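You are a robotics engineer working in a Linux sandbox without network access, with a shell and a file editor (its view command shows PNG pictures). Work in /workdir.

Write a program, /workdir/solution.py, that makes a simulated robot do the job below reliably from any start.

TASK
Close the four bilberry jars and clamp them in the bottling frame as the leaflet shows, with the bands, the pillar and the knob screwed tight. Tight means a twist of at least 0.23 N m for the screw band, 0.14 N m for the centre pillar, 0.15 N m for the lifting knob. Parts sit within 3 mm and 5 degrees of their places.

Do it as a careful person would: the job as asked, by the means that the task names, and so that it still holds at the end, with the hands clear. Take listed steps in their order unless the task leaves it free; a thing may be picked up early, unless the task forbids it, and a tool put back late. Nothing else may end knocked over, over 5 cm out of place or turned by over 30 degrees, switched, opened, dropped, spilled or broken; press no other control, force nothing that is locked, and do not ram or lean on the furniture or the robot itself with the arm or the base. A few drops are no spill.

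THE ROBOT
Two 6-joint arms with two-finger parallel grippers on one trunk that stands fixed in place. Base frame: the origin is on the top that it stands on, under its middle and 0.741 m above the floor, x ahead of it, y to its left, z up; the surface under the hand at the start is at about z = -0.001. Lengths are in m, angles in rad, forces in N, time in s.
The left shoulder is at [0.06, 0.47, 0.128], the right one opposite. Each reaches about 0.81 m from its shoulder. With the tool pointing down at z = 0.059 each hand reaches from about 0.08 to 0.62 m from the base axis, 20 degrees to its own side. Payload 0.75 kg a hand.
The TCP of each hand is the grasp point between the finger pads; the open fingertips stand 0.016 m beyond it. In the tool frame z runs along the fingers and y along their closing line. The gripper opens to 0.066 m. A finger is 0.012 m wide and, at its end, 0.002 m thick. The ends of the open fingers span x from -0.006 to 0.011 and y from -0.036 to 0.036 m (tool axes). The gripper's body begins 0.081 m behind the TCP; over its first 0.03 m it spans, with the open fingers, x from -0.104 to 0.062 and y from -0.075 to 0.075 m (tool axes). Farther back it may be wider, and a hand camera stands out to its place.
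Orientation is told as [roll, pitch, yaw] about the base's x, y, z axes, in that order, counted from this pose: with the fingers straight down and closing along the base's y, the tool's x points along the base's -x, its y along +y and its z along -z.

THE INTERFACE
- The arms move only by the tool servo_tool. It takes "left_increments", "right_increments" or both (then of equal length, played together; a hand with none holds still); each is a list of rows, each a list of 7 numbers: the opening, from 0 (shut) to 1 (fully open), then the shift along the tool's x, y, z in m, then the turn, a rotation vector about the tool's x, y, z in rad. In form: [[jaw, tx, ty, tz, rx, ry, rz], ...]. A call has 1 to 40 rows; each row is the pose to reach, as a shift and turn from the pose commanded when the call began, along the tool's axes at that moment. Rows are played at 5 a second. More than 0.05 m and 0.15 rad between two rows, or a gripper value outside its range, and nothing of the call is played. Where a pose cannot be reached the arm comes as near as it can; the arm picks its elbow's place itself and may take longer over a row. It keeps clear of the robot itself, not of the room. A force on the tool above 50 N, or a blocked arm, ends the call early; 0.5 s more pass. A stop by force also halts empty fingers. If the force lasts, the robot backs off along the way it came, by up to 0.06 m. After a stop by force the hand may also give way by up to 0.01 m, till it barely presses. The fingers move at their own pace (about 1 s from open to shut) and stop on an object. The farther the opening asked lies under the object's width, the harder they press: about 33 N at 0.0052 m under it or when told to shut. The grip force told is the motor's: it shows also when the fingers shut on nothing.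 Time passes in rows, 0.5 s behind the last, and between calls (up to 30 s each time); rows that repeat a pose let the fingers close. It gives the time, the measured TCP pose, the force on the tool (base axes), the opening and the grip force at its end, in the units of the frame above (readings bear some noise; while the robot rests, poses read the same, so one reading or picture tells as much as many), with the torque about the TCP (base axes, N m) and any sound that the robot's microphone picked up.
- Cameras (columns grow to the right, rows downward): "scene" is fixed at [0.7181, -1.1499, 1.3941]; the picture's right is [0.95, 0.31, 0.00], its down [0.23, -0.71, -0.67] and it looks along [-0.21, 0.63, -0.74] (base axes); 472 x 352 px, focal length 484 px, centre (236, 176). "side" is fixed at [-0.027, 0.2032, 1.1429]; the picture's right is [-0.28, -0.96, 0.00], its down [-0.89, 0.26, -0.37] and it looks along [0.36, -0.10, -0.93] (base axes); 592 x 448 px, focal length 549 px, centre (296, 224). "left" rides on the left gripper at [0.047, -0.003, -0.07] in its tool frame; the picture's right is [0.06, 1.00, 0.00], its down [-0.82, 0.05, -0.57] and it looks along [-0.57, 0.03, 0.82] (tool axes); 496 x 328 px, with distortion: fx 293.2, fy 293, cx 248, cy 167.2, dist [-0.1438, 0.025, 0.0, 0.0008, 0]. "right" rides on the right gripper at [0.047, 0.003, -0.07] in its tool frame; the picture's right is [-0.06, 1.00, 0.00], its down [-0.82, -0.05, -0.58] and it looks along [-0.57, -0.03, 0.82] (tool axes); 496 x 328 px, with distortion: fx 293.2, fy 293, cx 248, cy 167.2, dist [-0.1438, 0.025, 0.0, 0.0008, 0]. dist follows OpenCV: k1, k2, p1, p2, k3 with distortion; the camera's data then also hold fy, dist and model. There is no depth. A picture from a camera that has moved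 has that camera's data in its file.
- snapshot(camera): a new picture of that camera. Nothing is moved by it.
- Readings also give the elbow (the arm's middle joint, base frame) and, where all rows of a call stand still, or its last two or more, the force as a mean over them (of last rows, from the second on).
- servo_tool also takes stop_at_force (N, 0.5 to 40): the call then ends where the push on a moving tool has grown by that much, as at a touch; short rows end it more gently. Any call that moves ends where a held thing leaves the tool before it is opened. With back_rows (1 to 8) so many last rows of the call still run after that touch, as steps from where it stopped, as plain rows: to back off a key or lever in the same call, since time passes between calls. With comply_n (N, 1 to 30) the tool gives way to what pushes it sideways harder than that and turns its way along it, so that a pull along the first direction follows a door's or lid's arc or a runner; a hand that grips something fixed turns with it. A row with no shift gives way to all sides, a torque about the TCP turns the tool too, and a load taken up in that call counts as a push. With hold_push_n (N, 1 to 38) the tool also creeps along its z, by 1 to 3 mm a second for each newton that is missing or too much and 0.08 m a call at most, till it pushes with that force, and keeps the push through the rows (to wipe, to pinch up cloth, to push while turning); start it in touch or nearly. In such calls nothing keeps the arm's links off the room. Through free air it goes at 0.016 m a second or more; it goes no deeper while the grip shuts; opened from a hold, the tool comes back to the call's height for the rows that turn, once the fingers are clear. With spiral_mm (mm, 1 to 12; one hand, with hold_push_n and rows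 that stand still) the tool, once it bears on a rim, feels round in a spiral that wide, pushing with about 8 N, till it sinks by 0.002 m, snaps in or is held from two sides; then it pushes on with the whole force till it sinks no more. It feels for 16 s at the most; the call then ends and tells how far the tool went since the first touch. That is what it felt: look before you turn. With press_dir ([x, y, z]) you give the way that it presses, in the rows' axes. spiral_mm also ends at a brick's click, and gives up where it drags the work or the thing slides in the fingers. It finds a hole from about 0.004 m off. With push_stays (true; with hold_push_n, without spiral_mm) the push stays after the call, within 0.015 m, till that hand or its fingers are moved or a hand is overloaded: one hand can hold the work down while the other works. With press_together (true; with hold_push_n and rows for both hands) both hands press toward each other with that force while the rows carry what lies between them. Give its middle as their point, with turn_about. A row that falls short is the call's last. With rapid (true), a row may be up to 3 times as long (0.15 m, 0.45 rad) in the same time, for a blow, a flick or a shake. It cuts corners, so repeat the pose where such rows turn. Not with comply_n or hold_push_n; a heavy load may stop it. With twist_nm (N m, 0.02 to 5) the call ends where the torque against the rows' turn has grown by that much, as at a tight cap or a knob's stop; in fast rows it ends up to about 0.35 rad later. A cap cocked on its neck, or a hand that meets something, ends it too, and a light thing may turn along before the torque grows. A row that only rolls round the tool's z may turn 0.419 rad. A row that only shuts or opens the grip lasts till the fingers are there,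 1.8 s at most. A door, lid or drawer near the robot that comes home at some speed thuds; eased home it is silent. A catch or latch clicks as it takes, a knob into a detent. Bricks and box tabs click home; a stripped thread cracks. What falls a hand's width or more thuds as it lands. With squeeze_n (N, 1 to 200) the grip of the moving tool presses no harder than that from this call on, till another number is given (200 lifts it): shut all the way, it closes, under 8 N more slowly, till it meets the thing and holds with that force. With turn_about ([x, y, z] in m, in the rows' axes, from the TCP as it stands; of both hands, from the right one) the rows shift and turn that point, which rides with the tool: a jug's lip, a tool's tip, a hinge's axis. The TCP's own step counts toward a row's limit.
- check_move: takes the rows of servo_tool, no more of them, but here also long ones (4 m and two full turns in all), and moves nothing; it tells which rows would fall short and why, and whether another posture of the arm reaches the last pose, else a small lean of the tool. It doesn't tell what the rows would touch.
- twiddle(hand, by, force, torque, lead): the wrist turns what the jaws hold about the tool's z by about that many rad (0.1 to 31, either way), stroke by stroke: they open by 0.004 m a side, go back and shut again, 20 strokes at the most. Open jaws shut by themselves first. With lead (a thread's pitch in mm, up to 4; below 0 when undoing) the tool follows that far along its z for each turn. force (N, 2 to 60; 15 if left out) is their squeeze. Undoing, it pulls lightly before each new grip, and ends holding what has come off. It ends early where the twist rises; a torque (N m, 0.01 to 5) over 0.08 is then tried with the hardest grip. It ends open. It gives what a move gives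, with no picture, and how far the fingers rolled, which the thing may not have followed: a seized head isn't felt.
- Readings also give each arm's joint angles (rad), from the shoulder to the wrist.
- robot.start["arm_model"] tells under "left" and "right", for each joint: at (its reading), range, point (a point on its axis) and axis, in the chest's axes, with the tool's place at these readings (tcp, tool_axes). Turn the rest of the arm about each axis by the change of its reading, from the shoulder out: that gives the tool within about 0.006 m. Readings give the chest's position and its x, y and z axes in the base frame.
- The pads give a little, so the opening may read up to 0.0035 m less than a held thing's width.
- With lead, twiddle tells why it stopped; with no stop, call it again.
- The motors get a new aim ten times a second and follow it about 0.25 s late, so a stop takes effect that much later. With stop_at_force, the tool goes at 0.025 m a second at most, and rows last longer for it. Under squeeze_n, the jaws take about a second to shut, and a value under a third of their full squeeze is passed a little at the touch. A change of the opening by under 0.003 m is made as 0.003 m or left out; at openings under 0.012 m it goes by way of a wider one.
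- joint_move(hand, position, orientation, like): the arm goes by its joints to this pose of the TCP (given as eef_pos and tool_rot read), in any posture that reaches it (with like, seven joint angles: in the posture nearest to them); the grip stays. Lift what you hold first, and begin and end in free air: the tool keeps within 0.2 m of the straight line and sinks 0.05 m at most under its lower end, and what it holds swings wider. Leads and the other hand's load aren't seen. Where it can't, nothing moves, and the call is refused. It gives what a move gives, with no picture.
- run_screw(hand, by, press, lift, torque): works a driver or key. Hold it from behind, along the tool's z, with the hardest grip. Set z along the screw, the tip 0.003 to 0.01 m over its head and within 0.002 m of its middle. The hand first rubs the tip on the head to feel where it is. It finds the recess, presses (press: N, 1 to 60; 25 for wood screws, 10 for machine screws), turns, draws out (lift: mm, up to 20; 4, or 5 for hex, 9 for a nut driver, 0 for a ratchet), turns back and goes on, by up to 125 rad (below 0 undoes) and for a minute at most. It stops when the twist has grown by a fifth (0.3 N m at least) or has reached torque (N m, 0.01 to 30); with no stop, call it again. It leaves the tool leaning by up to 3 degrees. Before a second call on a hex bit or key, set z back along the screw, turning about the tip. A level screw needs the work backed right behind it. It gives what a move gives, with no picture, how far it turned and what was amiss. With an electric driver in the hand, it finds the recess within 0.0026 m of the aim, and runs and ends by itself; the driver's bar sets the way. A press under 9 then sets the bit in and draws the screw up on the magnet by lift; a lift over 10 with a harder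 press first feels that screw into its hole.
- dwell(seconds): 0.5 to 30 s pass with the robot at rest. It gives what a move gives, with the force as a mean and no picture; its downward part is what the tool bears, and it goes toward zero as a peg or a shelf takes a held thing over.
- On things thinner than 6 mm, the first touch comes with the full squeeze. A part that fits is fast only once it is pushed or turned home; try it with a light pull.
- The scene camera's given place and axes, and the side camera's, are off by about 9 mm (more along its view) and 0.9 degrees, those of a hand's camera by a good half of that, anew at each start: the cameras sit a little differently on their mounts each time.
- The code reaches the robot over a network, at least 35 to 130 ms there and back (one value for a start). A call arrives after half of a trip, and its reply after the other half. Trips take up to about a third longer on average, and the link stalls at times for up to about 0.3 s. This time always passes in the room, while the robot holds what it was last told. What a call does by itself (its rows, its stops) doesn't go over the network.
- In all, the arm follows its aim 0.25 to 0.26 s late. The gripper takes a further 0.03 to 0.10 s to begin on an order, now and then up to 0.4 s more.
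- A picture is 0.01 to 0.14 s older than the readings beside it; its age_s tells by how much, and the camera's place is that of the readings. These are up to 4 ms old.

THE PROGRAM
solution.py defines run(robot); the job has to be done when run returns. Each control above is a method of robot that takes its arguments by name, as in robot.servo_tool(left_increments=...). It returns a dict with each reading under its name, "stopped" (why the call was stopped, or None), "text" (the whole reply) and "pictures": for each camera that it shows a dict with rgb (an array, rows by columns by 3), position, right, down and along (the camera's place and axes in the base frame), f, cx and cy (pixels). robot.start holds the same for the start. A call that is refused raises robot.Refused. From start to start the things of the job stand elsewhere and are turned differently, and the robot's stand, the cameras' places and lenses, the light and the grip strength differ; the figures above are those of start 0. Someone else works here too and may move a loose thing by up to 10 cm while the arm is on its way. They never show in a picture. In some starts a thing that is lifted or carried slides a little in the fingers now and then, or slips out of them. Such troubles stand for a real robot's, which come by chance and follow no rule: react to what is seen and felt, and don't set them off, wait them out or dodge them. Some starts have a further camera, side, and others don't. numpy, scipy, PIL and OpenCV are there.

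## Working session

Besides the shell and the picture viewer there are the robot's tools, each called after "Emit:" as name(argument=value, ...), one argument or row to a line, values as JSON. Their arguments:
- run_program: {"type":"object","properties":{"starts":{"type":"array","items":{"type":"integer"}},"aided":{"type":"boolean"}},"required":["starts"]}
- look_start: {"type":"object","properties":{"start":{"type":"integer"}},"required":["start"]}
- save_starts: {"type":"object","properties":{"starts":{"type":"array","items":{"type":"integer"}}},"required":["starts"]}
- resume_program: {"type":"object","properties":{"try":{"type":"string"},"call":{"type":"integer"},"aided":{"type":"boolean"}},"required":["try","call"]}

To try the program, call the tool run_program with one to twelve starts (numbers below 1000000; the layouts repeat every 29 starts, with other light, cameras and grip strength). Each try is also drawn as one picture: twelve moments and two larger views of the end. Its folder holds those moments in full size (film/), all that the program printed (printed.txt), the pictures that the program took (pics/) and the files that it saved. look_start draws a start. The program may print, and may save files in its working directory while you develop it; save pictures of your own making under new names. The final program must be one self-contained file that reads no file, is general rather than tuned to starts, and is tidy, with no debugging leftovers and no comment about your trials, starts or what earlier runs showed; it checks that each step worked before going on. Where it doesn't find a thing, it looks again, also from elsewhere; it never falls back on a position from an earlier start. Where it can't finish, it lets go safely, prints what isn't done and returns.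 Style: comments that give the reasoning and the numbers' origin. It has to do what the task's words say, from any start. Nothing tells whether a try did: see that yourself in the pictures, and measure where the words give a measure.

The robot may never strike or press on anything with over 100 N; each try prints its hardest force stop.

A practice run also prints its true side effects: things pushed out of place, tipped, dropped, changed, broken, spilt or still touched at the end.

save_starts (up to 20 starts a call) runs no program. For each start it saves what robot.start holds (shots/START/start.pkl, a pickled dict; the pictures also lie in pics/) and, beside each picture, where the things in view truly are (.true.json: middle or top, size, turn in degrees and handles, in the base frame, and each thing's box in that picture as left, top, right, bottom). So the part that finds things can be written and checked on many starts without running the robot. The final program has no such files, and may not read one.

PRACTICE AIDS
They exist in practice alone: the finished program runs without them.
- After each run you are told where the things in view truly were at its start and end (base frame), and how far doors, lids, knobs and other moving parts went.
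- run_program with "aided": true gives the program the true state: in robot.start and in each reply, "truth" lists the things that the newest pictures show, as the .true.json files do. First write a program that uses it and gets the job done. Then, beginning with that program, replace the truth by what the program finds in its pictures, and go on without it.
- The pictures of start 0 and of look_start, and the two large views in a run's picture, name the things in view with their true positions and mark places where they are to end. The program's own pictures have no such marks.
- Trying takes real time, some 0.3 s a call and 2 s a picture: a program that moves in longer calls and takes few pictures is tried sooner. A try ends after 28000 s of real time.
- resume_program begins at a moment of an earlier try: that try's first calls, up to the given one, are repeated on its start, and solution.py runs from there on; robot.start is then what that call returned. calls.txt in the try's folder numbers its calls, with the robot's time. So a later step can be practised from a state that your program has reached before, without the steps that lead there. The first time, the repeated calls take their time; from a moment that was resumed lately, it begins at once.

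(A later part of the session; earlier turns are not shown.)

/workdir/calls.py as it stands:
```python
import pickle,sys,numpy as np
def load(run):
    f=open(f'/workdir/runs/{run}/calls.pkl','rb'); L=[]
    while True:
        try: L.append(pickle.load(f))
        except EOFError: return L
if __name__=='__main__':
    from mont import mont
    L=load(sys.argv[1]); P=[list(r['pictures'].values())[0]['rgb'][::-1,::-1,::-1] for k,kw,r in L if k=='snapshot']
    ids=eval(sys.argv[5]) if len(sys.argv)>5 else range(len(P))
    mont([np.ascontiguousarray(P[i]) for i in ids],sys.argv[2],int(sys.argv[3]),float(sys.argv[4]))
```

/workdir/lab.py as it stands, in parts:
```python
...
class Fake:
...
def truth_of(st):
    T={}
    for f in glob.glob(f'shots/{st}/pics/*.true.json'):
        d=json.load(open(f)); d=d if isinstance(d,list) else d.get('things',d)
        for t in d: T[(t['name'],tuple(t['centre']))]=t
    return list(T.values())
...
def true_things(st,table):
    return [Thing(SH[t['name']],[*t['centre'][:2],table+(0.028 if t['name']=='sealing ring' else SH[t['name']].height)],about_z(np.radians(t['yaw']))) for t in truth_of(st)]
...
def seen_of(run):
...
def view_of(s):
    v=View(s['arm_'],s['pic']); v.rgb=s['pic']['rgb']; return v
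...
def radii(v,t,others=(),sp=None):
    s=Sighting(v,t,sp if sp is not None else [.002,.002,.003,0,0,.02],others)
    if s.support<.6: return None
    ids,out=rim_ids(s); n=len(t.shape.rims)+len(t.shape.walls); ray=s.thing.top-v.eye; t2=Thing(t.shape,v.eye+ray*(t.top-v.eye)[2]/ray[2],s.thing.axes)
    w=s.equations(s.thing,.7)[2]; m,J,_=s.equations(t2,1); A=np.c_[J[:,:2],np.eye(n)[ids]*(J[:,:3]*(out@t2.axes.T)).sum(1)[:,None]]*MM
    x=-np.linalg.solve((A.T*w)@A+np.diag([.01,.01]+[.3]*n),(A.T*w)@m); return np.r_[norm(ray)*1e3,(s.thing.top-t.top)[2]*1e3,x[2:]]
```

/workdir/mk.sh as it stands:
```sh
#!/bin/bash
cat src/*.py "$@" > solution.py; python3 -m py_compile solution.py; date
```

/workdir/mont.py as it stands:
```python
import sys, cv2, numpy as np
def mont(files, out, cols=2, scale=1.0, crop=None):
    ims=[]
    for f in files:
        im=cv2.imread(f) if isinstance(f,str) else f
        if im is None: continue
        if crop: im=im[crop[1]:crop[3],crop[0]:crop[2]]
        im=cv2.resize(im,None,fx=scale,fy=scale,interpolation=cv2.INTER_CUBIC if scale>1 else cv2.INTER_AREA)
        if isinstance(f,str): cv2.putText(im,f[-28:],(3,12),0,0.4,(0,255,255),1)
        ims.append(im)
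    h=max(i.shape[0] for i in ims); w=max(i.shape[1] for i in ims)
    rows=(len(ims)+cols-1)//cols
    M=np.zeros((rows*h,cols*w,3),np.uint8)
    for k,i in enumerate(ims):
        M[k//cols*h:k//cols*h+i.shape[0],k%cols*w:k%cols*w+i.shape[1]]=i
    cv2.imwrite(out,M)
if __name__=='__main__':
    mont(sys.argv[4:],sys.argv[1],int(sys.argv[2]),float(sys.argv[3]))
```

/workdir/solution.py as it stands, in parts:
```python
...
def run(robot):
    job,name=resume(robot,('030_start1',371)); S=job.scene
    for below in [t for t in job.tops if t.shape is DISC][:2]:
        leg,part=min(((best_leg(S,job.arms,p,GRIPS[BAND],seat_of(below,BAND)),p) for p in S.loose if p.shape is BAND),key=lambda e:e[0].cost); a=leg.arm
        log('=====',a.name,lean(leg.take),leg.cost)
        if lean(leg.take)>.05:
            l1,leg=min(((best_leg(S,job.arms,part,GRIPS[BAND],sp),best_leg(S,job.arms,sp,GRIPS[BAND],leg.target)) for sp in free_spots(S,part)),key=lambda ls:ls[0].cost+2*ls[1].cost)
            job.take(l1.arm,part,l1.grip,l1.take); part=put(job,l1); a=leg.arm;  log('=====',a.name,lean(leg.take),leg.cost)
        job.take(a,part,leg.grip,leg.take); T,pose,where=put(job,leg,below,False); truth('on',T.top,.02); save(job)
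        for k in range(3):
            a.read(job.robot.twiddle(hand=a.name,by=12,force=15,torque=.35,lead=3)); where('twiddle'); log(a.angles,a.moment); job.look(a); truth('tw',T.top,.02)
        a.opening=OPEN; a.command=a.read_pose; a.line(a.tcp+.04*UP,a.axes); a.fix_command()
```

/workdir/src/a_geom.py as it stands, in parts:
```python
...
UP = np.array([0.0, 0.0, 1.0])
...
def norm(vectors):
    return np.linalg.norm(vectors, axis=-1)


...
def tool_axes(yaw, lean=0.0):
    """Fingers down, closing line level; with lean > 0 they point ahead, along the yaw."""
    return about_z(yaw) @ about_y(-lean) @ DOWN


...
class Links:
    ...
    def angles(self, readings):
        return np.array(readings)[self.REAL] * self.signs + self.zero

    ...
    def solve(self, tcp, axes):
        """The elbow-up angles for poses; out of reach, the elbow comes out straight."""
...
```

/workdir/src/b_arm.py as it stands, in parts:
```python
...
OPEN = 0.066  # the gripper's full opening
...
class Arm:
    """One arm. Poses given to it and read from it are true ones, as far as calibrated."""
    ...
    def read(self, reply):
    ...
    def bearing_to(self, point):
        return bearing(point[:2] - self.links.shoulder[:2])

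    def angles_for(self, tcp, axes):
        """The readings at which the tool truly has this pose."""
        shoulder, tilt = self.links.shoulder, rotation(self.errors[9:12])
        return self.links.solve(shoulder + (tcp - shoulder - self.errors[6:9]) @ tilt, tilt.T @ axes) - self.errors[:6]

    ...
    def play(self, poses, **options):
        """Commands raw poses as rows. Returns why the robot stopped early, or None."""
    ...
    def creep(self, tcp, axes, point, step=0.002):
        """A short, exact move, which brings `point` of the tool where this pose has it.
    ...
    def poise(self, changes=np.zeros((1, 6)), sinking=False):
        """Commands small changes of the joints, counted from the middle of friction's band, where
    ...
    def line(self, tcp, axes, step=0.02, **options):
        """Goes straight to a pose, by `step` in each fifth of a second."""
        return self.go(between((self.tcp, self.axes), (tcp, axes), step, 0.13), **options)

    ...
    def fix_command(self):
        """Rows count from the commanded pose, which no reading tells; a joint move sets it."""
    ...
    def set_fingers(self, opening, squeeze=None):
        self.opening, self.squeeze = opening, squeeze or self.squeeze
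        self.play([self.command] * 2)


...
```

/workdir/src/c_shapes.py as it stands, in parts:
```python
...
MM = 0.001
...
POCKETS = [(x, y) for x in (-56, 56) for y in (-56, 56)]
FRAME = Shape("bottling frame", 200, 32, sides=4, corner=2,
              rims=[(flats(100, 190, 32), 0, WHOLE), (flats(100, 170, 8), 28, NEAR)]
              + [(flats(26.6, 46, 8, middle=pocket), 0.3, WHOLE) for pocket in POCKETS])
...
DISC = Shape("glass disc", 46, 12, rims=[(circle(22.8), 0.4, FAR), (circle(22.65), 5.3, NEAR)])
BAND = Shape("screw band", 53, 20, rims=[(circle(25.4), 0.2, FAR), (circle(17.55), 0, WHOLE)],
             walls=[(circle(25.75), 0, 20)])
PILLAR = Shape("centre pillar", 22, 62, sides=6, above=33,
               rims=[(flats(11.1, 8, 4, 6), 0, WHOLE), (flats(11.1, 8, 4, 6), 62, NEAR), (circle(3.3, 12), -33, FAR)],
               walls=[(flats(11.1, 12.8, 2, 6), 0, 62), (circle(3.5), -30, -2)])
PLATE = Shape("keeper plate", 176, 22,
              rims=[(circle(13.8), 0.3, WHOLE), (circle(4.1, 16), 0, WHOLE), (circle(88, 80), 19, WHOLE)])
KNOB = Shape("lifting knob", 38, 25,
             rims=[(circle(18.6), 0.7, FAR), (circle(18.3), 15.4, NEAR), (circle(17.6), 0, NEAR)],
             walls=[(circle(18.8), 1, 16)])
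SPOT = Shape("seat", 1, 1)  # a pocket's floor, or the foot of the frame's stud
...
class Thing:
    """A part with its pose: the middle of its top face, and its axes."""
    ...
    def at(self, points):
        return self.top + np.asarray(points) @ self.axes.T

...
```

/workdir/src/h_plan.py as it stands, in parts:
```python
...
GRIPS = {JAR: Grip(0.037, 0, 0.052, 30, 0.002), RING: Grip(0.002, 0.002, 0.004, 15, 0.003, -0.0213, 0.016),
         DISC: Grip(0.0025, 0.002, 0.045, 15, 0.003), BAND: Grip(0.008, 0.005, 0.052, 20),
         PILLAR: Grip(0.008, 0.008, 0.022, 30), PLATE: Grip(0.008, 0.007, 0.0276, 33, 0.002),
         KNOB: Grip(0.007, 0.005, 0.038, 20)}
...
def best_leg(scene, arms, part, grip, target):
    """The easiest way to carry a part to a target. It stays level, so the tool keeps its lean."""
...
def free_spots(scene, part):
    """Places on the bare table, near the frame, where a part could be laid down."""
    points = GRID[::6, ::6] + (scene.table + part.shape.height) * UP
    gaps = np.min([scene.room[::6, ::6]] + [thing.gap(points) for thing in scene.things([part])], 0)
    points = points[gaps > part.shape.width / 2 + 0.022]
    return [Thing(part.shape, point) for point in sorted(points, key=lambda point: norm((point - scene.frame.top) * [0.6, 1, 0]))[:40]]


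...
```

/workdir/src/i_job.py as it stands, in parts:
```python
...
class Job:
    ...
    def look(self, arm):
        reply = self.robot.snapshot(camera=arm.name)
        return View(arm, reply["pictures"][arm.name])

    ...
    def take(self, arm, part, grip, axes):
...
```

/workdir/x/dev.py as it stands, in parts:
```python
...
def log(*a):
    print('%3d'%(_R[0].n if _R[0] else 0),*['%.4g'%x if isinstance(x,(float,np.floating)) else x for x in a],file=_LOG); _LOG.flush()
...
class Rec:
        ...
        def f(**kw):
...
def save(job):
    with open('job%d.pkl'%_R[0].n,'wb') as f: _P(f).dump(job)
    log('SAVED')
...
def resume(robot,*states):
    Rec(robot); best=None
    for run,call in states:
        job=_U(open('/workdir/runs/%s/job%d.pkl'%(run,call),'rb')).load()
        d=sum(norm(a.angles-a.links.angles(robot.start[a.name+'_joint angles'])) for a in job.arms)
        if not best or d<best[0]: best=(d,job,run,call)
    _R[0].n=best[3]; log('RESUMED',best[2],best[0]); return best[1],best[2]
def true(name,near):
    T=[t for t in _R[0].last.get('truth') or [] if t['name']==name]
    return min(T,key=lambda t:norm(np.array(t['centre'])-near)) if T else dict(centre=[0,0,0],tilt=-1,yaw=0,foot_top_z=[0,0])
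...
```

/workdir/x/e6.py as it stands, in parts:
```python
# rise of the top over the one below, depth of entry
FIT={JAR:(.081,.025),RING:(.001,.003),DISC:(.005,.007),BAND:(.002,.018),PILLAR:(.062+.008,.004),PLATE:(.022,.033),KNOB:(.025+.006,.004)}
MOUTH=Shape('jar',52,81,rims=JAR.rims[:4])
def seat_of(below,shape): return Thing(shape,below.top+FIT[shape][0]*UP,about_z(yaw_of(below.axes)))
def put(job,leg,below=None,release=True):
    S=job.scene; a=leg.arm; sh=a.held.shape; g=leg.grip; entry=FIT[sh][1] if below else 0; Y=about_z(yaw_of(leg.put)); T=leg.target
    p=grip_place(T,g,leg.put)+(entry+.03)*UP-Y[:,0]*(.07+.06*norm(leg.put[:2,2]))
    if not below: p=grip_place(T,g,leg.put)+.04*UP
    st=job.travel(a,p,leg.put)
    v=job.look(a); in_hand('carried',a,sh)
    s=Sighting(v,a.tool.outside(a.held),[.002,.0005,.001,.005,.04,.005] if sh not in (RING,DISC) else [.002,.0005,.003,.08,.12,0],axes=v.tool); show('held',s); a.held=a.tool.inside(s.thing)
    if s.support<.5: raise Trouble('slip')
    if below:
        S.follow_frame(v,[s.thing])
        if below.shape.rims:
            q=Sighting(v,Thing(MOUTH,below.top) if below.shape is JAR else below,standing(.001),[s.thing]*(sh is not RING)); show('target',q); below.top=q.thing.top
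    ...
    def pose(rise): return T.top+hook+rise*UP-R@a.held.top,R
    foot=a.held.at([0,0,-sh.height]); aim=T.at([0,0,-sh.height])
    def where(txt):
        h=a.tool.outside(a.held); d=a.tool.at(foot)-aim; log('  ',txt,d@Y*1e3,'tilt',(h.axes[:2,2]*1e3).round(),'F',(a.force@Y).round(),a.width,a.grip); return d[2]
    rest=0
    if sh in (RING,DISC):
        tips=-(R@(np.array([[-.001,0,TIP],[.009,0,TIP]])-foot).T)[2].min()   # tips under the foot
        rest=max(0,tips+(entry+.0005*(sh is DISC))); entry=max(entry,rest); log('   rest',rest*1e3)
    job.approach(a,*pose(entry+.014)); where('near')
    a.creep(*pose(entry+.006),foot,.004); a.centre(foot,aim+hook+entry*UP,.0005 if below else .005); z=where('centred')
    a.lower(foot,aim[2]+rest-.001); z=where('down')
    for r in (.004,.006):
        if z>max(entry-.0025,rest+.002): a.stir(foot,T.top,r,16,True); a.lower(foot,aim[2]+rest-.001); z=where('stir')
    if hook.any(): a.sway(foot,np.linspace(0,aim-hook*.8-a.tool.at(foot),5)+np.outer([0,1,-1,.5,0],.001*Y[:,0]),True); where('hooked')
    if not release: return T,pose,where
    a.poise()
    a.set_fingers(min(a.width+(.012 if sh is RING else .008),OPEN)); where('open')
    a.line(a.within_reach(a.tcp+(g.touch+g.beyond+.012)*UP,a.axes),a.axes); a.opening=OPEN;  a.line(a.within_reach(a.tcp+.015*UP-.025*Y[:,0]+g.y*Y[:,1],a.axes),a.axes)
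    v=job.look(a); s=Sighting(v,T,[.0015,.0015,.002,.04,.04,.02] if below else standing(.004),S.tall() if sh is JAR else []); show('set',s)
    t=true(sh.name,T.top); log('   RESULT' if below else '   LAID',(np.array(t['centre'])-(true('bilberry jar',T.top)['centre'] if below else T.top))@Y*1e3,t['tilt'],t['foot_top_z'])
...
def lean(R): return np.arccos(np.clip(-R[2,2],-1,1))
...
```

View /tmp/m.jpg

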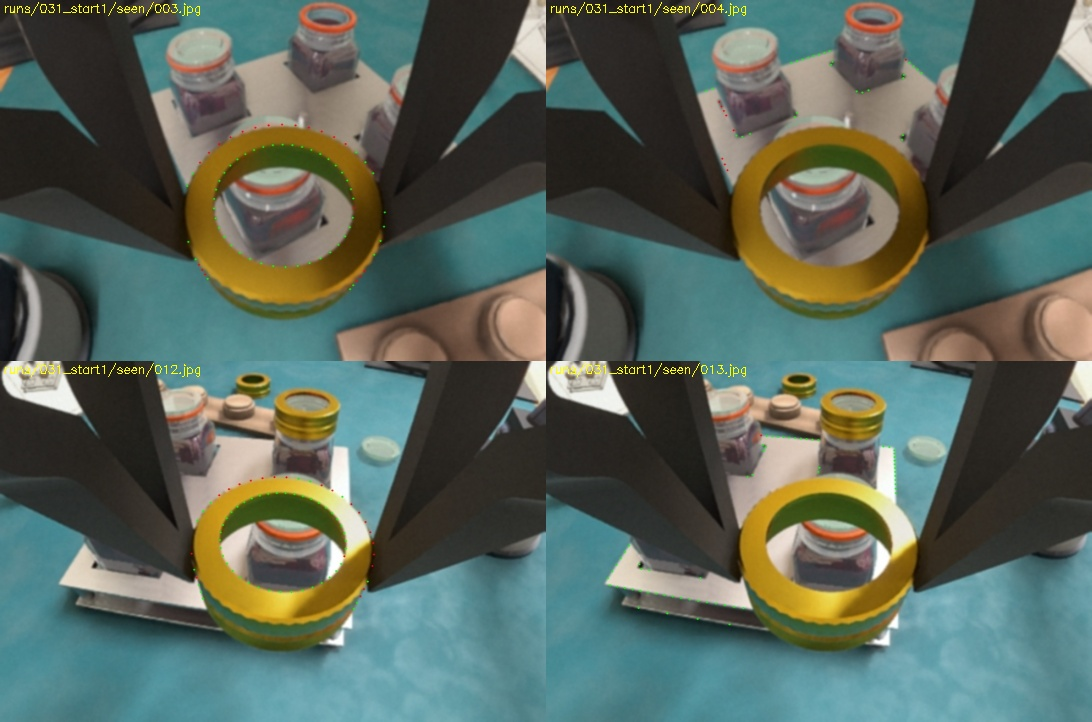

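```bash
cd /workdir && cat > /tmp/a.py <<'E'
from lab import *
import collections
E=[];C=[];P=[]
for st in range(29):
    rb=Fake(pickle.load(open(f'shots/{st}/start.pkl','rb'))); arms=[Arm(rb,n) for n in('left','right')]
    fr=[t for t in true_things(st,0) if t.shape is FRAME][0]; tb=[t for t in truth_of(st) if 'frame' in t['name']][0]['foot_top_z'][0]
    el=lambda p,l=0:max(a.angles_for(p,tool_axes(a.bearing_to(p),l))[2] for a in arms)
    E+=[(el(p),el(p,.05),el(p,.1)) for p in fr.at([(x*MM,y*MM,.066+tb) for x,y in POCKETS])]; C.append(el(fr.at([0,0,.12+tb]))); P.append(min(norm(fr.at([(x*MM,y*MM,0) for x,y in POCKETS])[:,:2])))
print(np.array(sorted(E))[:24].T); print(np.sort(C)); print(np.sort(P))
for run in('031_start1',):
    S=seen_of(run); tb=-.005; R=collections.defaultdict(list)
    for s in S:
        if s['shape']!='screw band': continue
        r=radii(view_of(s),Thing(BAND,[*s['top'][:2],tb+.02 if s['txt']!='held' else s['gtop'][2]],s['axes']))
        if r is not None: print(s['txt'],s['arm'],r)
E
python3 - < /tmp/a.py
```

```text
[[0.   0.13 0.14 0.24 0.38 0.43 0.47 0.5  0.54 0.54 0.55 0.55 0.62 0.62 0.65 0.65 0.72 0.76 0.78 0.81 0.84 0.84 0.85 0.86]
 [0.27 0.38 0.39 0.43 0.52 0.56 0.59 0.62 0.65 0.65 0.65 0.66 0.71 0.72 0.74 0.74 0.8  0.84 0.86 0.89 0.92 0.92 0.92 0.93]
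 [0.45 0.52 0.53 0.56 0.64 0.67 0.69 0.72 0.74 0.74 0.75 0.75 0.8  0.8  0.82 0.83 0.88 0.92 0.93 0.96 0.99 0.99 0.99 1.  ]]
[0.28 0.45 0.56 0.57 0.6  0.63 0.68 0.7  0.72 0.72 0.81 0.83 0.9  0.95 0.95 0.99 1.02 1.03 1.06 1.2  1.21 1.31 1.33 1.37 1.38 1.44 1.57 1.57 1.7 ]
[0.13 0.17 0.18 0.18 0.19 0.2  0.23 0.24 0.25 0.25 0.26 0.26 0.27 0.27 0.27 0.27 0.28 0.29 0.29 0.29 0.29 0.3  0.3  0.3  0.31 0.31 0.31 0.32 0.33]
take right [203.93   1.15   0.16   0.11   0.2 ]
take right [104.13   1.17   0.22   0.32   0.27]
held right [80.9   0.45  0.05  0.13  0.02]
take right [219.9    0.87   0.19   0.06   0.07]
take right [103.06   1.28   0.23   0.33   0.38]
held right [82.9   0.18 -0.1   0.11  0.08]
set right [129.84   0.22  -0.08   0.08   0.14]
take left [219.45   0.06  -0.08   0.04  -0.01]
take left [110.84   0.4   -0.04   0.15   0.09]
held left [89.74  0.07 -0.29  0.07 -0.02]
```

```bash
cd /workdir && cat > x/r.py <<'E'
ROLL=np.eye(6)[5]
def roll(a,by,step=.4,**kw):
    c=a.links.solve(*a.command); return a.play([a.links.pose(c+s*ROLL) for s in np.linspace(0,by,int(abs(by)/step)+2)[1:]],**kw)
def tq(a): return -a.moment@a.read_pose[1][:,2]
def tl(a,name,T):
    t=true(name,T.top); j=true('bilberry jar',T.top); f=true('bottling frame',T.top)
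    log('R %.2f tq %.2f'%(a.angles[5],tq(a)),(a.tcp-T.top)*1e3,a.force.round(),a.width,a.grip,t['yaw'],t['tilt'],t['foot_top_z'][1],j['yaw'],f['yaw'],f['centre'][:2])
def run(robot):
    job,name=resume(robot,('031_start1',388)); S=job.scene; a=job.arms[1]; T=seat_of([t for t in job.tops if t.shape is DISC][0],BAND)
    job.look(a); a.poise(); a.set_fingers(.062); tl(a,'screw band',T); roll(a,-2.8); a.set_fingers(0,20); tl(a,'screw band',T)
    for k in range(45):
        roll(a,.5 if tq(a)<.1 else .06); tl(a,'screw band',T)
        if tq(a)>1.2: break
        if a.angles[5]>2.5: a.set_fingers(.062); roll(a,-5); a.set_fingers(0,20); tl(a,'screw band',T)
E
./mk.sh x/dev.py x/e6.py x/r.py
```

```text
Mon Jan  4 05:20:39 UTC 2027
```

Emit:
resume_program(
  try="031_start1",
  call=388,
  aided=true,
)

```text
start 1: the program ran to its end; ended at 787 s after 59 calls; force stops 0; side effects: none; picture: runs/032_start1/film.png
truly, at the start (base frame, m): bottling frame middle [0.236, 0.095, 0.018], turned -171.0 degrees; bilberry jar middle [0.396, 0.354, 0.036], turned -115.0 degrees; sealing ring middle [0.233, -0.083, 0.021], turned -97.0 degrees; glass disc middle [0.119, -0.07, 0.001], turned 112.0 degrees; bilberry jar middle [0.195, 0.328, 0.036], turned 53.0 degrees; sealing ring middle [0.306, -0.092, 0.021], turned -97.0 degrees; glass disc middle [0.213, -0.21, 0.001], turned -129.0 degrees; bilberry jar middle [0.509, 0.389, 0.036], turned 122.0 degrees; sealing ring middle [0.38, -0.1, 0.021], turned -97.0 degrees; glass disc middle [0.482, -0.021, 0.001], turned -20.0 degrees; bilberry jar middle [0.429, 0.221, 0.036], turned 69.0 degrees; sealing ring middle [0.453, -0.109, 0.021], turned -97.0 degrees; glass disc middle [0.399,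 -0.357, 0.001], turned -169.0 degrees; keeper plate middle [0.522, 0.566, 0.006], turned -168.0 degrees; screw band middle [0.321, -0.183, 0.005], turned -98.0 degrees; screw band middle [0.249, -0.342, 0.005], turned -133.0 degrees
truly, at the end (base frame, m): bottling frame middle [0.279, 0.134, 0.018], turned -169.0 degrees; bilberry jar middle [0.213, 0.178, 0.043], turned -169.0 degrees; glass disc middle [0.119, -0.07, 0.001], turned 112.0 degrees; bilberry jar middle [0.236, 0.068, 0.043], turned 11.0 degrees; sealing ring middle [0.322, 0.199, 0.082], turned -141.0 degrees; glass disc middle [0.236, 0.067, 0.083], turned -110.0 degrees; bilberry jar middle [0.323, 0.199, 0.043], turned 11.0 degrees; glass disc middle [0.214, 0.177, 0.083], turned 41.0 degrees; bilberry jar middle [0.344, 0.089, 0.043], turned 11.0 degrees; glass disc middle [0.345, 0.09, 0.083], turned -125.0 degrees; keeper plate middle [0.522, 0.566, 0.006], turned -168.0 degrees; screw band middle [0.321, -0.183, 0.005], turned -98.0 degrees; screw band middle [0.236, 0.068, 0.081], turned -101.0 degrees; screw band middle [0.443, -0.217, 0.005], turned -78.0 degrees; screw band middle [0.508, -0.364, 0.005], turned 17.0 degrees; centre pillar middle [0.467, 0.123, 0.043], turned -65.0 degrees
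```

```bash
cd /workdir && W=230 ./lg 032 .
```

```text
388 RESUMED 031_start1 0.003464
391 R 0.05 tq 0.01 [0.9 -0.29 10.43] [0. -0. -1.] 0.0623 0.1 -92 0 0.097 10 -170 [0.236, 0.098]
393 R -2.75 tq 0.00 [1.39 0.92 10.89] [0. -0. -0.] 0.0513 18.1 -92 0 0.097 10 -170 [0.236, 0.098]
394 R -2.26 tq 0.05 [1.78 0.52 11.] [1. -2. 2.] 0.0513 18.1 -119 1 0.097 9 -170 [0.236, 0.098]
395 R -1.77 tq 0.06 [2.09 0.12 11.02] [1. -0. 2.] 0.0513 18.4 -148 1 0.098 9 -170 [0.236, 0.098]
396 R -1.26 tq 0.05 [2.19 -0.38 10.85] [2. 3. 5.] 0.0513 18.6 -177 2 0.098 10 -170 [0.236, 0.098]
397 R -0.76 tq 0.07 [1.7 -0.68 10.86] [0. -2. 3.] 0.0513 18 155 2 0.098 10 -170 [0.236, 0.099]
398 R -0.26 tq 0.04 [0.5 -0.79 10.85] [-0. -4. 3.] 0.0513 18.2 126 3 0.099 10 -170 [0.236, 0.099]
399 R 0.24 tq 0.03 [-0.29 -0.1 11.05] [0. 2. 2.] 0.0513 17.7 97 3 0.099 10 -170 [0.236, 0.099]
400 R 0.74 tq 0.07 [-1.09 0.5 10.52] [1. 6. 0.] 0.0513 17.9 69 3 0.098 10 -170 [0.236, 0.099]
401 R 1.24 tq 0.04 [-1.09 0.8 11.52] [-4. -10. -0.] 0.0513 17.8 40 3 0.099 8 -170 [0.236, 0.099]
402 R 1.74 tq 0.07 [-0.99 1.1 11.71] [-2. -6. 1.] 0.0513 18 12 3 0.1 9 -170 [0.236, 0.099]
403 R 2.24 tq 0.04 [-0.2 1.51 12.09] [-0. -1. 0.] 0.0513 18.2 -17 2 0.099 9 -170 [0.236, 0.099]
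404 R 2.74 tq 0.03 [0.79 1.72 12.08] [0. 2. -0.] 0.0513 18 -46 1 0.099 8 -170 [0.236, 0.099]
407 R -2.25 tq -0.05 [1.79 1.32 12.79] [0. -3. 1.] 0.0517 18 -44 1 0.095 10 -170 [0.236, 0.099]
408 R -1.76 tq 0.04 [2.09 0.42 12.72] [0. -5. 1.] 0.0517 18 -72 1 0.095 10 -170 [0.236, 0.099]
409 R -1.26 tq 0.05 [2.29 -0.18 13.04] [2. 5. 8.] 0.0517 18.2 -100 2 0.096 10 -170 [0.236, 0.099]
410 R -0.77 tq 0.10 [1.89 -0.08 13.03] [-0. 0. 7.] 0.0517 18 -129 3 0.096 9 -170 [0.236, 0.099]
411 R -0.27 tq 0.08 [0.7 0.11 12.93] [1. 7. 8.] 0.0517 17.9 -158 3 0.097 9 -170 [0.236, 0.099]
412 R 0.24 tq 0.05 [-0. 0.21 13.01] [-0. -2. 0.] 0.0517 17.9 173 3 0.096 9 -170 [0.236, 0.099]
413 R 0.74 tq 0.04 [-0.89 0.4 12.91] [-2. -4. -0.] 0.0517 18.2 145 3 0.096 8 -170 [0.236, 0.099]
414 R 1.24 tq 0.05 [-0.9 0.9 12.89] [-2. -2. 0.] 0.0517 18.4 116 3 0.097 8 -170 [0.236, 0.099]
415 R 1.74 tq 0.03 [-0.6 1.1 12.88] [-2. -6. -0.] 0.0517 17.4 88 3 0.096 9 -170 [0.236, 0.099]
416 R 2.24 tq 0.06 [-0.11 1.5 12.86] [-2. -4. 0.] 0.0517 18.4 59 2 0.096 8 -170 [0.236, 0.099]
417 R 2.73 tq 0.04 [0.38 1.81 12.85] [0. 3. -0.] 0.0517 17.8 31 1 0.096 8 -170 [0.236, 0.099]
420 R -2.25 tq 0.02 [1. 0.12 11.] [-0. -1. 1.] 0.0517 17.9 32 0 0.092 9 -170 [0.236, 0.099]
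421 R -1.76 tq 0.09 [1.1 -0.18 12.03] [-0. -2. 0.] 0.0517 18.1 4 1 0.094 8 -170 [0.236, 0.099]
422 R -1.26 tq 0.03 [0.6 -0.29 12.13] [-1. -6. -1.] 0.0517 17.9 -25 2 0.094 8 -170 [0.236, 0.099]
423 R -0.76 tq 0.06 [-0.09 0.31 13.22] [-2. -4. -2.] 0.0517 18 -53 3 0.096 8 -170 [0.236, 0.099]
424 R -0.26 tq 0.04 [-0.59 0.91 13.2] [-2. -4. -3.] 0.0517 17.8 -82 4 0.096 8 -170 [0.236, 0.099]
425 R 0.21 tq 0.47 [-0.2 1.11 13.19] [1. 1. -1.] 0.0515 17.7 -102 4 0.096 8 -170 [0.236, 0.099]
426 R 0.27 tq 0.49 [-0.09 1.11 13.19] [0. 2. -0.] 0.0515 17.1 -103 5 0.096 8 -171 [0.236, 0.099]
427 R 0.34 tq 0.39 [-0.19 1.11 13.19] [0. -0. -2.] 0.0515 18.1 -103 6 0.096 8 -171 [0.237, 0.099]
428 R 0.41 tq 0.32 [-1.18 1.1 13.2] [-2. -2. 4.] 0.0508 15.9 -103 7 0.097 8 -171 [0.237, 0.099]
429 R 0.46 tq 0.36 [-2.26 0.9 13.23] [0. 2. 7.] 0.0502 18.1 -103 7 0.097 8 -171 [0.237, 0.099]
430 R 0.52 tq 0.44 [-2.86 1. 13.42] [-3. -7. 2.] 0.05 18 -103 7 0.098 8 -171 [0.237, 0.1]
431 R 0.57 tq 0.20 [-3.36 0.49 13.83] [-5. -10. 2.] 0.0499 17.3 -104 8 0.098 8 -171 [0.237, 0.1]
432 R 0.65 tq 0.19 [-3.97 1.49 14.08] [-2. 0. 7.] 0.0482 17.1 -103 10 0.1 8 -171 [0.237, 0.1]
433 R 0.71 tq 0.20 [-4.77 1.87 14.17] [-2. 4. 8.] 0.0473 15.3 -103 10 0.1 8 -171 [0.237, 0.1]
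434 R 0.76 tq 0.34 [-5.66 1.78 14.28] [-1. 8. 8.] 0.047 16.8 -103 10 0.1 8 -171 [0.237, 0.1]
435 R 0.84 tq 0.07 [-6.85 2.06 14.66] [-2. 8. 8.] 0.0445 15.2 -103 11 0.101 8 -171 [0.238, 0.1]
436 [servo_tool] stopped in row 2 (right hand): the held thing left the tool | STOP
436 R 1.35 tq -0.02 [-10.54 3.55 17.] [-1. 2. 3.] 0.0094 3.2 -101 9 0.1 11 -169 [0.246, 0.102]
437 R 1.84 tq 0.00 [-11.45 4.04 17.28] [-1. -1. 1.] 0 18.4 -101 9 0.099 11 -169 [0.246, 0.102]
438 R 2.33 tq 0.01 [-12.75 4.84 16.96] [-1. 11. 6.] 0 18.4 -101 9 0.098 11 -169 [0.246, 0.102]
439 R 2.84 tq -0.04 [-12.54 4.35 16.78] [-2. 2. 1.] 0 18.3 -101 9 0.1 11 -169 [0.246, 0.102]
442 R -2.15 tq -0.02 [-6.97 3.08 19.59] [2. 6. 3.] 0 0 -101 0 0.091 11 -169 [0.279, 0.134]
443 R -1.66 tq 0.03 [-7.17 3.08 19.49] [-1. -4. -1.] 0 0 -101 0 0.091 11 -169 [0.279, 0.134]
444 R -1.16 tq 0.01 [-7.06 2.78 19.49] [2. 6. 2.] 0 0 -101 0 0.091 11 -169 [0.279, 0.134]
445 R -0.66 tq 0.02 [-7.26 2.78 18.7] [1. 5. 2.] 0 0.1 -101 0 0.091 11 -169 [0.279, 0.134]
446 R -0.16 tq 0.01 [-7.37 2.88 18.69] [0. 0. 0.] 0 0.1 -101 0 0.091 11 -169 [0.279, 0.134]
447 R 0.34 tq 0.03 [-7.47 3.08 18.58] [-1. -4. 0.] 0 0.1 -101 0 0.091 11 -169 [0.279, 0.134]
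```

```bash
cd /workdir
python3 - <<'E'
s=open('x/e6.py').read()
s=s.replace("PILLAR:(.062+.008,.004),PLATE:(.022,.033),KNOB:(.025+.006,.004)","PILLAR:(.062,.014),PLATE:(.022,.033),KNOB:(.025,.010)")
s=s.replace("    if not below: p=","    if sh in (BAND,PILLAR,KNOB,PLATE): p-=(.03+.04*(sh is PLATE))*Y[:,0]+.005*UP\n    if not below: p=")
s=s.replace("for r in (.004,.006):","for r in (.004,.006,.008):").replace("a.creep(*pose(entry+.006)","a.creep(*pose(entry+.009)")
s+='''
ROLL=np.eye(6)[5]
def roll(a,to,step=.4,**kw):
    c=a.links.solve(*a.command); by=to-a.angles[5]; return a.play([a.links.pose(c+s*ROLL) for s in np.linspace(0,by,int(abs(by)/step)+2)[1:]],**kw)
def tq(a): return -a.moment@a.read_pose[1][:,2]
def tl(a,T,txt=''):
    t=true(T.shape.name,T.top); f=true('bottling frame',T.top)
    log(txt,'R %.2f tq %.2f'%(a.angles[5],tq(a)),(a.tcp-T.top)*1e3,a.force.round(),a.width,a.grip,'|',t['yaw'],t['tilt'],t['foot_top_z'],t['centre'][:2],'| fr',f['yaw'],f['centre'][:2])
def screw(job,a,T,goal):
    g=GRIPS[T.shape]; wide=min(g.width+.012,OPEN); job.look(a); tl(a,T,'on'); a.poise()
    for k in range(8):
        st=roll(a,2.6,.1,twist_nm=.12); tl(a,T,'stroke')
        a.set_fingers(wide); tl(a,T,'open')
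        if st: a.fix_command()
        roll(a,-2.6); a.set_fingers(0,20)
        if st:
            for i in range(10):
                roll(a,a.angles[5]+.02); tl(a,T,'  tight')
                if tq(a)>goal: break
            if tq(a)>goal: break
    a.set_fingers(wide); tl(a,T,'end'); a.line(a.tcp+.06*UP,a.axes)
'''
open('x/e6.py','w').write(s)
E
cat > x/r.py <<'E'
def run(robot):
    job,name=resume(robot,('030_start1',371)); S=job.scene; below=Thing(SPOT,S.frame.top,S.frame.axes); S.fitted.append(below)
    for sh in (PILLAR,PLATE,KNOB):
        part=[p for p in S.loose if p.shape is sh][0]; leg=best_leg(S,job.arms,part,GRIPS[sh],seat_of(below,sh)); a=leg.arm
        log('=====',sh.name,a.name,lean(leg.take),leg.cost)
        if lean(leg.take)>.15 and sh is not PLATE:
            l1,leg=min(((best_leg(S,job.arms,part,GRIPS[sh],sp),best_leg(S,job.arms,sp,GRIPS[sh],leg.target)) for sp in free_spots(S,part)),key=lambda ls:ls[0].cost+2*ls[1].cost)
            job.take(l1.arm,part,l1.grip,l1.take); part=put(job,l1); a=leg.arm;  log('=====',a.name,lean(leg.take),leg.cost)
        job.take(a,part,leg.grip,leg.take)
        if sh is PLATE: below=put(job,leg,below)
        else:
            T,pose,where=put(job,leg,below,False); job.T=T; save(job); screw(job,a,T,.26); below=T; S.fitted.append(T)
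        job.below=below; save(job)
E
./mk.sh x/dev.py x/e6.py x/r.py
```

```text
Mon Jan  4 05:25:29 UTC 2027
```

Emit:
resume_program(
  try="030_start1",
  call=371,
  aided=true,
)

```text
start 1: the program ran to its end; ended at 1049 s after 157 calls; force stops 0; side effects: none; picture: runs/033_start1/film.png
truly, at the start (base frame, m): bottling frame middle [0.236, 0.095, 0.018], turned -171.0 degrees; bilberry jar middle [0.396, 0.354, 0.036], turned -115.0 degrees; sealing ring middle [0.233, -0.083, 0.021], turned -97.0 degrees; glass disc middle [0.119, -0.07, 0.001], turned 112.0 degrees; bilberry jar middle [0.195, 0.328, 0.036], turned 53.0 degrees; sealing ring middle [0.306, -0.092, 0.021], turned -97.0 degrees; glass disc middle [0.213, -0.21, 0.001], turned -129.0 degrees; bilberry jar middle [0.509, 0.389, 0.036], turned 122.0 degrees; sealing ring middle [0.38, -0.1, 0.021], turned -97.0 degrees; glass disc middle [0.482, -0.021, 0.001], turned -20.0 degrees; bilberry jar middle [0.429, 0.221, 0.036], turned 69.0 degrees; sealing ring middle [0.453, -0.109, 0.021], turned -97.0 degrees; glass disc middle [0.399, -0.357, 0.001], turned -169.0 degrees; keeper plate middle [0.522, 0.566, 0.006], turned -168.0 degrees; screw band middle [0.321, -0.183, 0.005], turned -98.0 degrees; screw band middle [0.249, -0.342, 0.005], turned -133.0 degrees
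truly, at the end (base frame, m): bottling frame middle [0.236, 0.101, 0.018], turned -171.0 degrees; bilberry jar middle [0.172, 0.146, 0.043], turned -170.0 degrees; glass disc middle [0.119, -0.07, 0.001], turned 112.0 degrees; bilberry jar middle [0.189, 0.036, 0.043], turned 9.0 degrees; sealing ring middle [0.282, 0.164, 0.082], turned -144.0 degrees; glass disc middle [0.189, 0.036, 0.083], turned -115.0 degrees; bilberry jar middle [0.281, 0.165, 0.043], turned 9.0 degrees; glass disc middle [0.173, 0.146, 0.083], turned 40.0 degrees; bilberry jar middle [0.301, 0.054, 0.043], turned 9.0 degrees; sealing ring middle [0.189, 0.036, 0.082], turned -54.0 degrees; glass disc middle [0.301, 0.054, 0.083], turned -127.0 degrees; keeper plate middle [0.236, 0.101, 0.104], turned 101.0 degrees; screw band middle [0.321, -0.183, 0.005], turned -98.0 degrees; screw band middle [0.249, -0.342, 0.005], turned -133.0 degrees; screw band middle [0.443, -0.217, 0.005], turned -78.0 degrees; screw band middle [0.508, -0.364, 0.005], turned 17.0 degrees
```

```bash
cd /workdir && W=190 ./lg 033 . "centre \[|  at |SEE.*take|lifted|near"
```

```text
371 RESUMED 030_start1 0.007587
371 ===== centre pillar left 0 0.9269
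379 lower 8.605 -1.143 0
379 down [-0.26 0.42 1.14] [-1.9 1.4 1.7]
381 shut [0.15 -0.4 2.21] [-3.5 4.6 -0.3] 0.0218 22.6
384 HAND carried [-138.16 -245.59 129.53] tilt -1 lean 0 w 0.0218 22.5
384 SEE 3 held centre pillar sup 0.75 seen 0.74 d [-0.17 0.67 -0.25] [3.67 5.82 0.06]
384 SEE 4 frame frame sup 0.98 seen 0.22 d [-1.3 0.95 -0.12] [-0.36 0.54 0.91]
387 centred [1.65 0.2 22.34] tilt [-7. 8.] F [6. 1. -0.] 0.0216 22.5
388 lower 9 13.87 0
389 lower 9 6.342 0
390 lower 6.342 6.131 11.87
390 down [-1.76 0.28 5.13] tilt [5. -29.] F [-5. -0. 13.] 0.0216 22.9
390 SAVED
391 on R 0.15 tq 0.01 [-0.55 0.01 2.62] [-2. 5. 13.] 0.0216 22.9 | 0 -1 [0, 0] [0, 0] | fr -170 [0.236, 0.099]
393 stroke R 2.59 tq -0.00 [-0.78 0.59 2.76] [-1. 3. -1.] 0.0218 22.7 | 0 -1 [0, 0] [0, 0] | fr -170 [0.236, 0.099]
394 open R 2.59 tq 0.02 [-0.88 0.59 2.76] [-0. -1. 0.] 0.0337 0 | 0 -1 [0, 0] [0, 0] | fr -170 [0.236, 0.099]
398 stroke R 2.59 tq -0.00 [-0.48 0.5 2.44] [1. -2. 1.] 0.0218 17.9 | 0 -1 [0, 0] [0, 0] | fr -170 [0.236, 0.099]
399 open R 2.59 tq -0.00 [-0.5 0.49 2.44] [2. -4. 1.] 0.0338 0.1 | 0 -1 [0, 0] [0, 0] | fr -170 [0.236, 0.099]
403 stroke R 2.59 tq -0.00 [-0.78 0.4 2.74] [-1. 1. -1.] 0.0218 18.4 | 0 -1 [0, 0] [0, 0] | fr -170 [0.236, 0.099]
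404 open R 2.60 tq -0.01 [-0.78 0.4 2.74] [-0. -0. -0.] 0.0338 0.1 | 0 -1 [0, 0] [0, 0] | fr -170 [0.236, 0.099]
408 stroke R 2.59 tq 0.01 [-0.78 0.4 2.44] [1. -3. 1.] 0.0218 17 | 0 -1 [0, 0] [0, 0] | fr -170 [0.236, 0.099]
409 open R 2.60 tq -0.01 [-0.78 0.4 2.44] [1. -3. -0.] 0.0338 0.1 | 0 -1 [0, 0] [0, 0] | fr -170 [0.236, 0.099]
412 [servo_tool] stopped in row 6 (left hand): the torque grew by the amount asked | STOP
412 stroke R -2.16 tq -0.20 [-1.06 0. 2.44] [-1. 3. 0.] 0.0218 17.8 | 0 -1 [0, 0] [0, 0] | fr -170 [0.236, 0.099]
413 open R -2.18 tq 0.02 [-1.06 0. 2.44] [0. -0. -0.] 0.0338 0.1 | 0 -1 [0, 0] [0, 0] | fr -170 [0.236, 0.099]
417 tight R -2.60 tq 0.21 [-0.68 1.21 0.33] [1. -4. 1.] 0.0247 17.8 | 0 -1 [0, 0] [0, 0] | fr -170 [0.236, 0.099]
418 tight R -2.58 tq 0.18 [-0.58 1.31 0.33] [2. -2. 0.] 0.0247 17.7 | 0 -1 [0, 0] [0, 0] | fr -170 [0.236, 0.099]
419 tight R -2.56 tq 0.18 [-0.58 1.31 0.33] [2. -2. -0.] 0.0247 18 | 0 -1 [0, 0] [0, 0] | fr -170 [0.236, 0.099]
420 tight R -2.53 tq 0.18 [-0.58 1.31 0.33] [2. -3. 0.] 0.0247 17.9 | 0 -1 [0, 0] [0, 0] | fr -170 [0.236, 0.099]
421 tight R -2.52 tq 0.22 [-0.58 1.21 0.33] [3. -4. -1.] 0.0245 17.1 | 0 -1 [0, 0] [0, 0] | fr -170 [0.236, 0.099]
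422 tight R -2.50 tq 0.13 [-0.58 1.21 0.33] [3. -4. 0.] 0.0245 17.3 | 0 -1 [0, 0] [0, 0] | fr -170 [0.236, 0.099]
423 tight R -2.48 tq 0.16 [-0.58 1.31 0.33] [3. -3. 0.] 0.0243 16.8 | 0 -1 [0, 0] [0, 0] | fr -170 [0.236, 0.099]
424 tight R -2.45 tq 0.16 [-0.58 1.31 0.33] [3. -3. 0.] 0.0241 17.3 | 0 -1 [0, 0] [0, 0] | fr -170 [0.236, 0.099]
425 tight R -2.43 tq 0.14 [-0.58 1.31 0.33] [4. -4. -1.] 0.0241 16.7 | 0 -1 [0, 0] [0, 0] | fr -170 [0.236, 0.099]
426 tight R -2.41 tq 0.14 [-0.48 1.31 0.33] [1. -4. 0.] 0.0239 16.5 | 0 -1 [0, 0] [0, 0] | fr -170 [0.236, 0.099]
427 [servo_tool] stopped in row 6 (left hand): the torque grew by the amount asked | STOP
427 stroke R -1.93 tq -0.10 [0.02 1.42 0.23] [-1. 1. -0.] 0.022 18.2 | 0 -1 [0, 0] [0, 0] | fr -170 [0.236, 0.099]
428 open R -1.94 tq -0.02 [0.02 1.42 0.23] [0. 1. -0.] 0.0338 0 | 0 -1 [0, 0] [0, 0] | fr -170 [0.236, 0.099]
432 tight R -2.60 tq 0.22 [-0.58 0.51 -0.41] [1. -5. 1.] 0.0247 18.2 | 0 -1 [0, 0] [0, 0] | fr -170 [0.236, 0.099]
433 tight R -2.58 tq 0.34 [-0.68 0.71 -0.41] [-2. -0. 1.] 0.0247 17.9 | 0 -1 [0, 0] [0, 0] | fr -170 [0.236, 0.099]
434 end R -2.56 tq 0.06 [0.23 0.62 -0.3] [3. -6. 0.] 0.0337 0.1 | 0 -1 [0, 0] [0, 0] | fr -170 [0.236, 0.099]
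435 SAVED
435 ===== keeper plate left 0 0.2616
442 lower 6.592 -1.216 0.1213
442 down [-0.03 0.24 1.22] [-6.9 -1.6 1.2]
444 shut [-0.73 -1.04 1.02] [5.6 1.3 -0.1] 0.0295 23.5
447 HAND carried [-0.71 7.67 9.43] tilt 0 lean 0 w 0.0295 22.8
447 SEE 7 held keeper plate sup 0.63 seen 0.56 d [-0.46 0.3 -0.23] [0.08 -0.35 0.]
447 SEE 8 frame frame sup 0.00 seen 0.00 d [0. 0. 0.] [0. 0. 0.]
447 SEE 9 target centre pillar sup 0.00 seen 0.00 d [0. 0. 0.] [0. 0. 0.]
452 centred [0.21 -0.42 42.49] tilt [-7. 3.] F [-3. -1. -3.] 0.0295 22.7
453 lower 9 34.76 0
454 lower 9 26.04 0
455 lower 9 15.39 0
456 lower 9 7.444 0
457 lower 7.444 3.715 5.682
457 down [-1.48 -0.17 2.72] tilt [33. -83.] F [-5. -1. 7.] 0.0295 22.9
459 open [-2.2 -0.25 2.67] tilt [35. -87.] F [-2. -1. -2.] 0.0374 0.1
462 SEE 10 set keeper plate sup 0.85 seen 0.76 d [2.01 -0.3 -2.37] [2.5 -3.28 0.22]
462 RESULT [60.03 50.17 61.] 0 [0.093, 0.115]
462 SAVED
462 ===== lifting knob left 0 2.144
469 lower 5.826 1.974 0
470 lower 1.974 0.2719 0
470 down [0.68 0.32 -0.27] [-2.2 1. 2.3]
472 shut [-1.2 -0.68 2.39] [1. -0.4 -0.6] 0.0392 18.1
475 HAND carried [-72.94 -249.04 180.25] tilt -1 lean 0 w 0.0392 17.8
475 SEE 13 held lifting knob sup 0.59 seen 0.97 d [-0.24 0.43 -0.18] [-0.26 -6.07 0.01]
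475 SEE 14 frame frame sup 0.84 seen 0.38 d [1.23 0.13 -0.43] [-0.56 0.57 1.33]
475 SEE 15 target keeper plate sup 0.51 seen 0.62 d [-0.89 0.27 0.44] [0. 0. 0.]
478 centred [-0.36 0.37 19.72] tilt [3. 2.] F [-4. 1. -2.] 0.0392 17.5
479 lower 9 11.71 0.957
480 lower 9 9.169 11.15
480 down [0.18 -0.35 8.17] tilt [13. -20.] F [-6. -1. 11.] 0.0392 17.9
481 stir [0.18 -0.46 8.04] tilt [14. -25.] F [-6. -0. 13.] 0.0392 18.1
482 stir [0.06 -0.39 7.81] tilt [17. -30.] F [-3. -1. 12.] 0.0392 17.7
483 stir [-0.55 -0.32 7.44] tilt [18. -33.] F [-4. -0. 11.] 0.0392 17.8
483 SAVED
484 on R -0.10 tq 0.01 [0.02 -1.53 8.83] [-2. 3. 11.] 0.0392 17.8 | 0 -1 [0, 0] [0, 0] | fr -170 [0.236, 0.099]
486 stroke R 2.59 tq 0.10 [-0.86 -0.52 8.05] [3. -8. 6.] 0.0394 17.9 | 0 -1 [0, 0] [0, 0] | fr -170 [0.236, 0.099]
487 open R 2.60 tq 0.02 [0.52 0.08 7.96] [1. -3. -0.] 0.0502 0.1 | 0 -1 [0, 0] [0, 0] | fr -170 [0.236, 0.099]
491 stroke R 2.59 tq 0.05 [-0.46 -0.71 7.52] [-0. -4. -0.] 0.0391 17.6 | 0 -1 [0, 0] [0, 0] | fr -170 [0.236, 0.099]
492 open R 2.60 tq 0.02 [0.4 1.18 7.49] [-1. 1. -2.] 0.05 0 | 0 -1 [0, 0] [0, 0] | fr -170 [0.236, 0.099]
496 stroke R 2.59 tq 0.02 [-1.36 0.69 7.68] [-3. 2. -0.] 0.0383 16.5 | 0 -1 [0, 0] [0, 0] | fr -170 [0.236, 0.1]
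497 open R 2.59 tq 0.01 [-1.06 0.89 7.81] [0. 2. -2.] 0.0502 0 | 0 -1 [0, 0] [0, 0] | fr -170 [0.236, 0.1]
501 stroke R 2.59 tq 0.06 [-0.36 -0.11 7.44] [2. -6. 0.] 0.0383 18.2 | 0 -1 [0, 0] [0, 0] | fr -170 [0.236, 0.1]
502 open R 2.59 tq -0.02 [-0.06 -0. 7.43] [3. -5. 1.] 0.0502 0.1 | 0 -1 [0, 0] [0, 0] | fr -170 [0.236, 0.1]
506 stroke R 2.58 tq 0.03 [-1.76 1.19 7.42] [-3. 1. 5.] 0.0382 16.8 | 0 -1 [0, 0] [0, 0] | fr -171 [0.235, 0.101]
507 open R 2.59 tq 0.00 [0.9 1.28 7.4] [2. -0. -0.] 0.0502 0.1 | 0 -1 [0, 0] [0, 0] | fr -171 [0.235, 0.101]
511 stroke R 2.59 tq 0.04 [-0.85 0.89 7.46] [-2. 1. -0.] 0.038 17.1 | 0 -1 [0, 0] [0, 0] | fr -171 [0.235, 0.101]
512 open R 2.59 tq -0.01 [0.02 0.99 7.58] [1. -0. 0.] 0.05 0 | 0 -1 [0, 0] [0, 0] | fr -171 [0.235, 0.101]
516 stroke R 2.59 tq 0.02 [-0.46 0.49 7.56] [-1. -4. 0.] 0.038 17.5 | 0 -1 [0, 0] [0, 0] | fr -171 [0.235, 0.101]
517 open R 2.59 tq -0.00 [-0.46 0.49 7.56] [0. -1. -1.] 0.05 0.1 | 0 -1 [0, 0] [0, 0] | fr -171 [0.235, 0.101]
520 [servo_tool] stopped in row 40 (left hand): the torque grew by the amount asked | STOP
520 stroke R 1.37 tq -0.19 [-0.06 0.39 7.77] [-0. 0. 0.] 0.0382 18.3 | 0 -1 [0, 0] [0, 0] | fr -171 [0.236, 0.101]
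521 open R 1.35 tq -0.01 [-0.06 0.6 7.47] [0. -1. 0.] 0.0502 0 | 0 -1 [0, 0] [0, 0] | fr -171 [0.236, 0.101]
525 tight R -2.59 tq 0.22 [-0.15 -0. 7.31] [1. -1. 1.] 0.0391 18 | 0 -1 [0, 0] [0, 0] | fr -171 [0.236, 0.101]
526 tight R -2.58 tq 0.27 [-0.16 -0. 7.33] [-3. 4. 0.] 0.0391 18.1 | 0 -1 [0, 0] [0, 0] | fr -171 [0.236, 0.101]
527 end R -2.56 tq -0.00 [-0.16 -0. 7.33] [-2. 3. -2.] 0.05 0.1 | 0 -1 [0, 0] [0, 0] | fr -171 [0.236, 0.101]
528 SAVED
```

```bash
cd /workdir
python3 -c "
import cv2
im=cv2.imread('runs/033_start1/film.png'); print(im.shape); h=im.shape[0]; cv2.imwrite('/tmp/f.jpg',im[int(h*.5):])"; python3 mont.py /tmp/m.jpg 3 .42 runs/033_start1/seen/0{02,03,06,07,10,15}.jpg
```

```text
(1000, 1280, 3)
```

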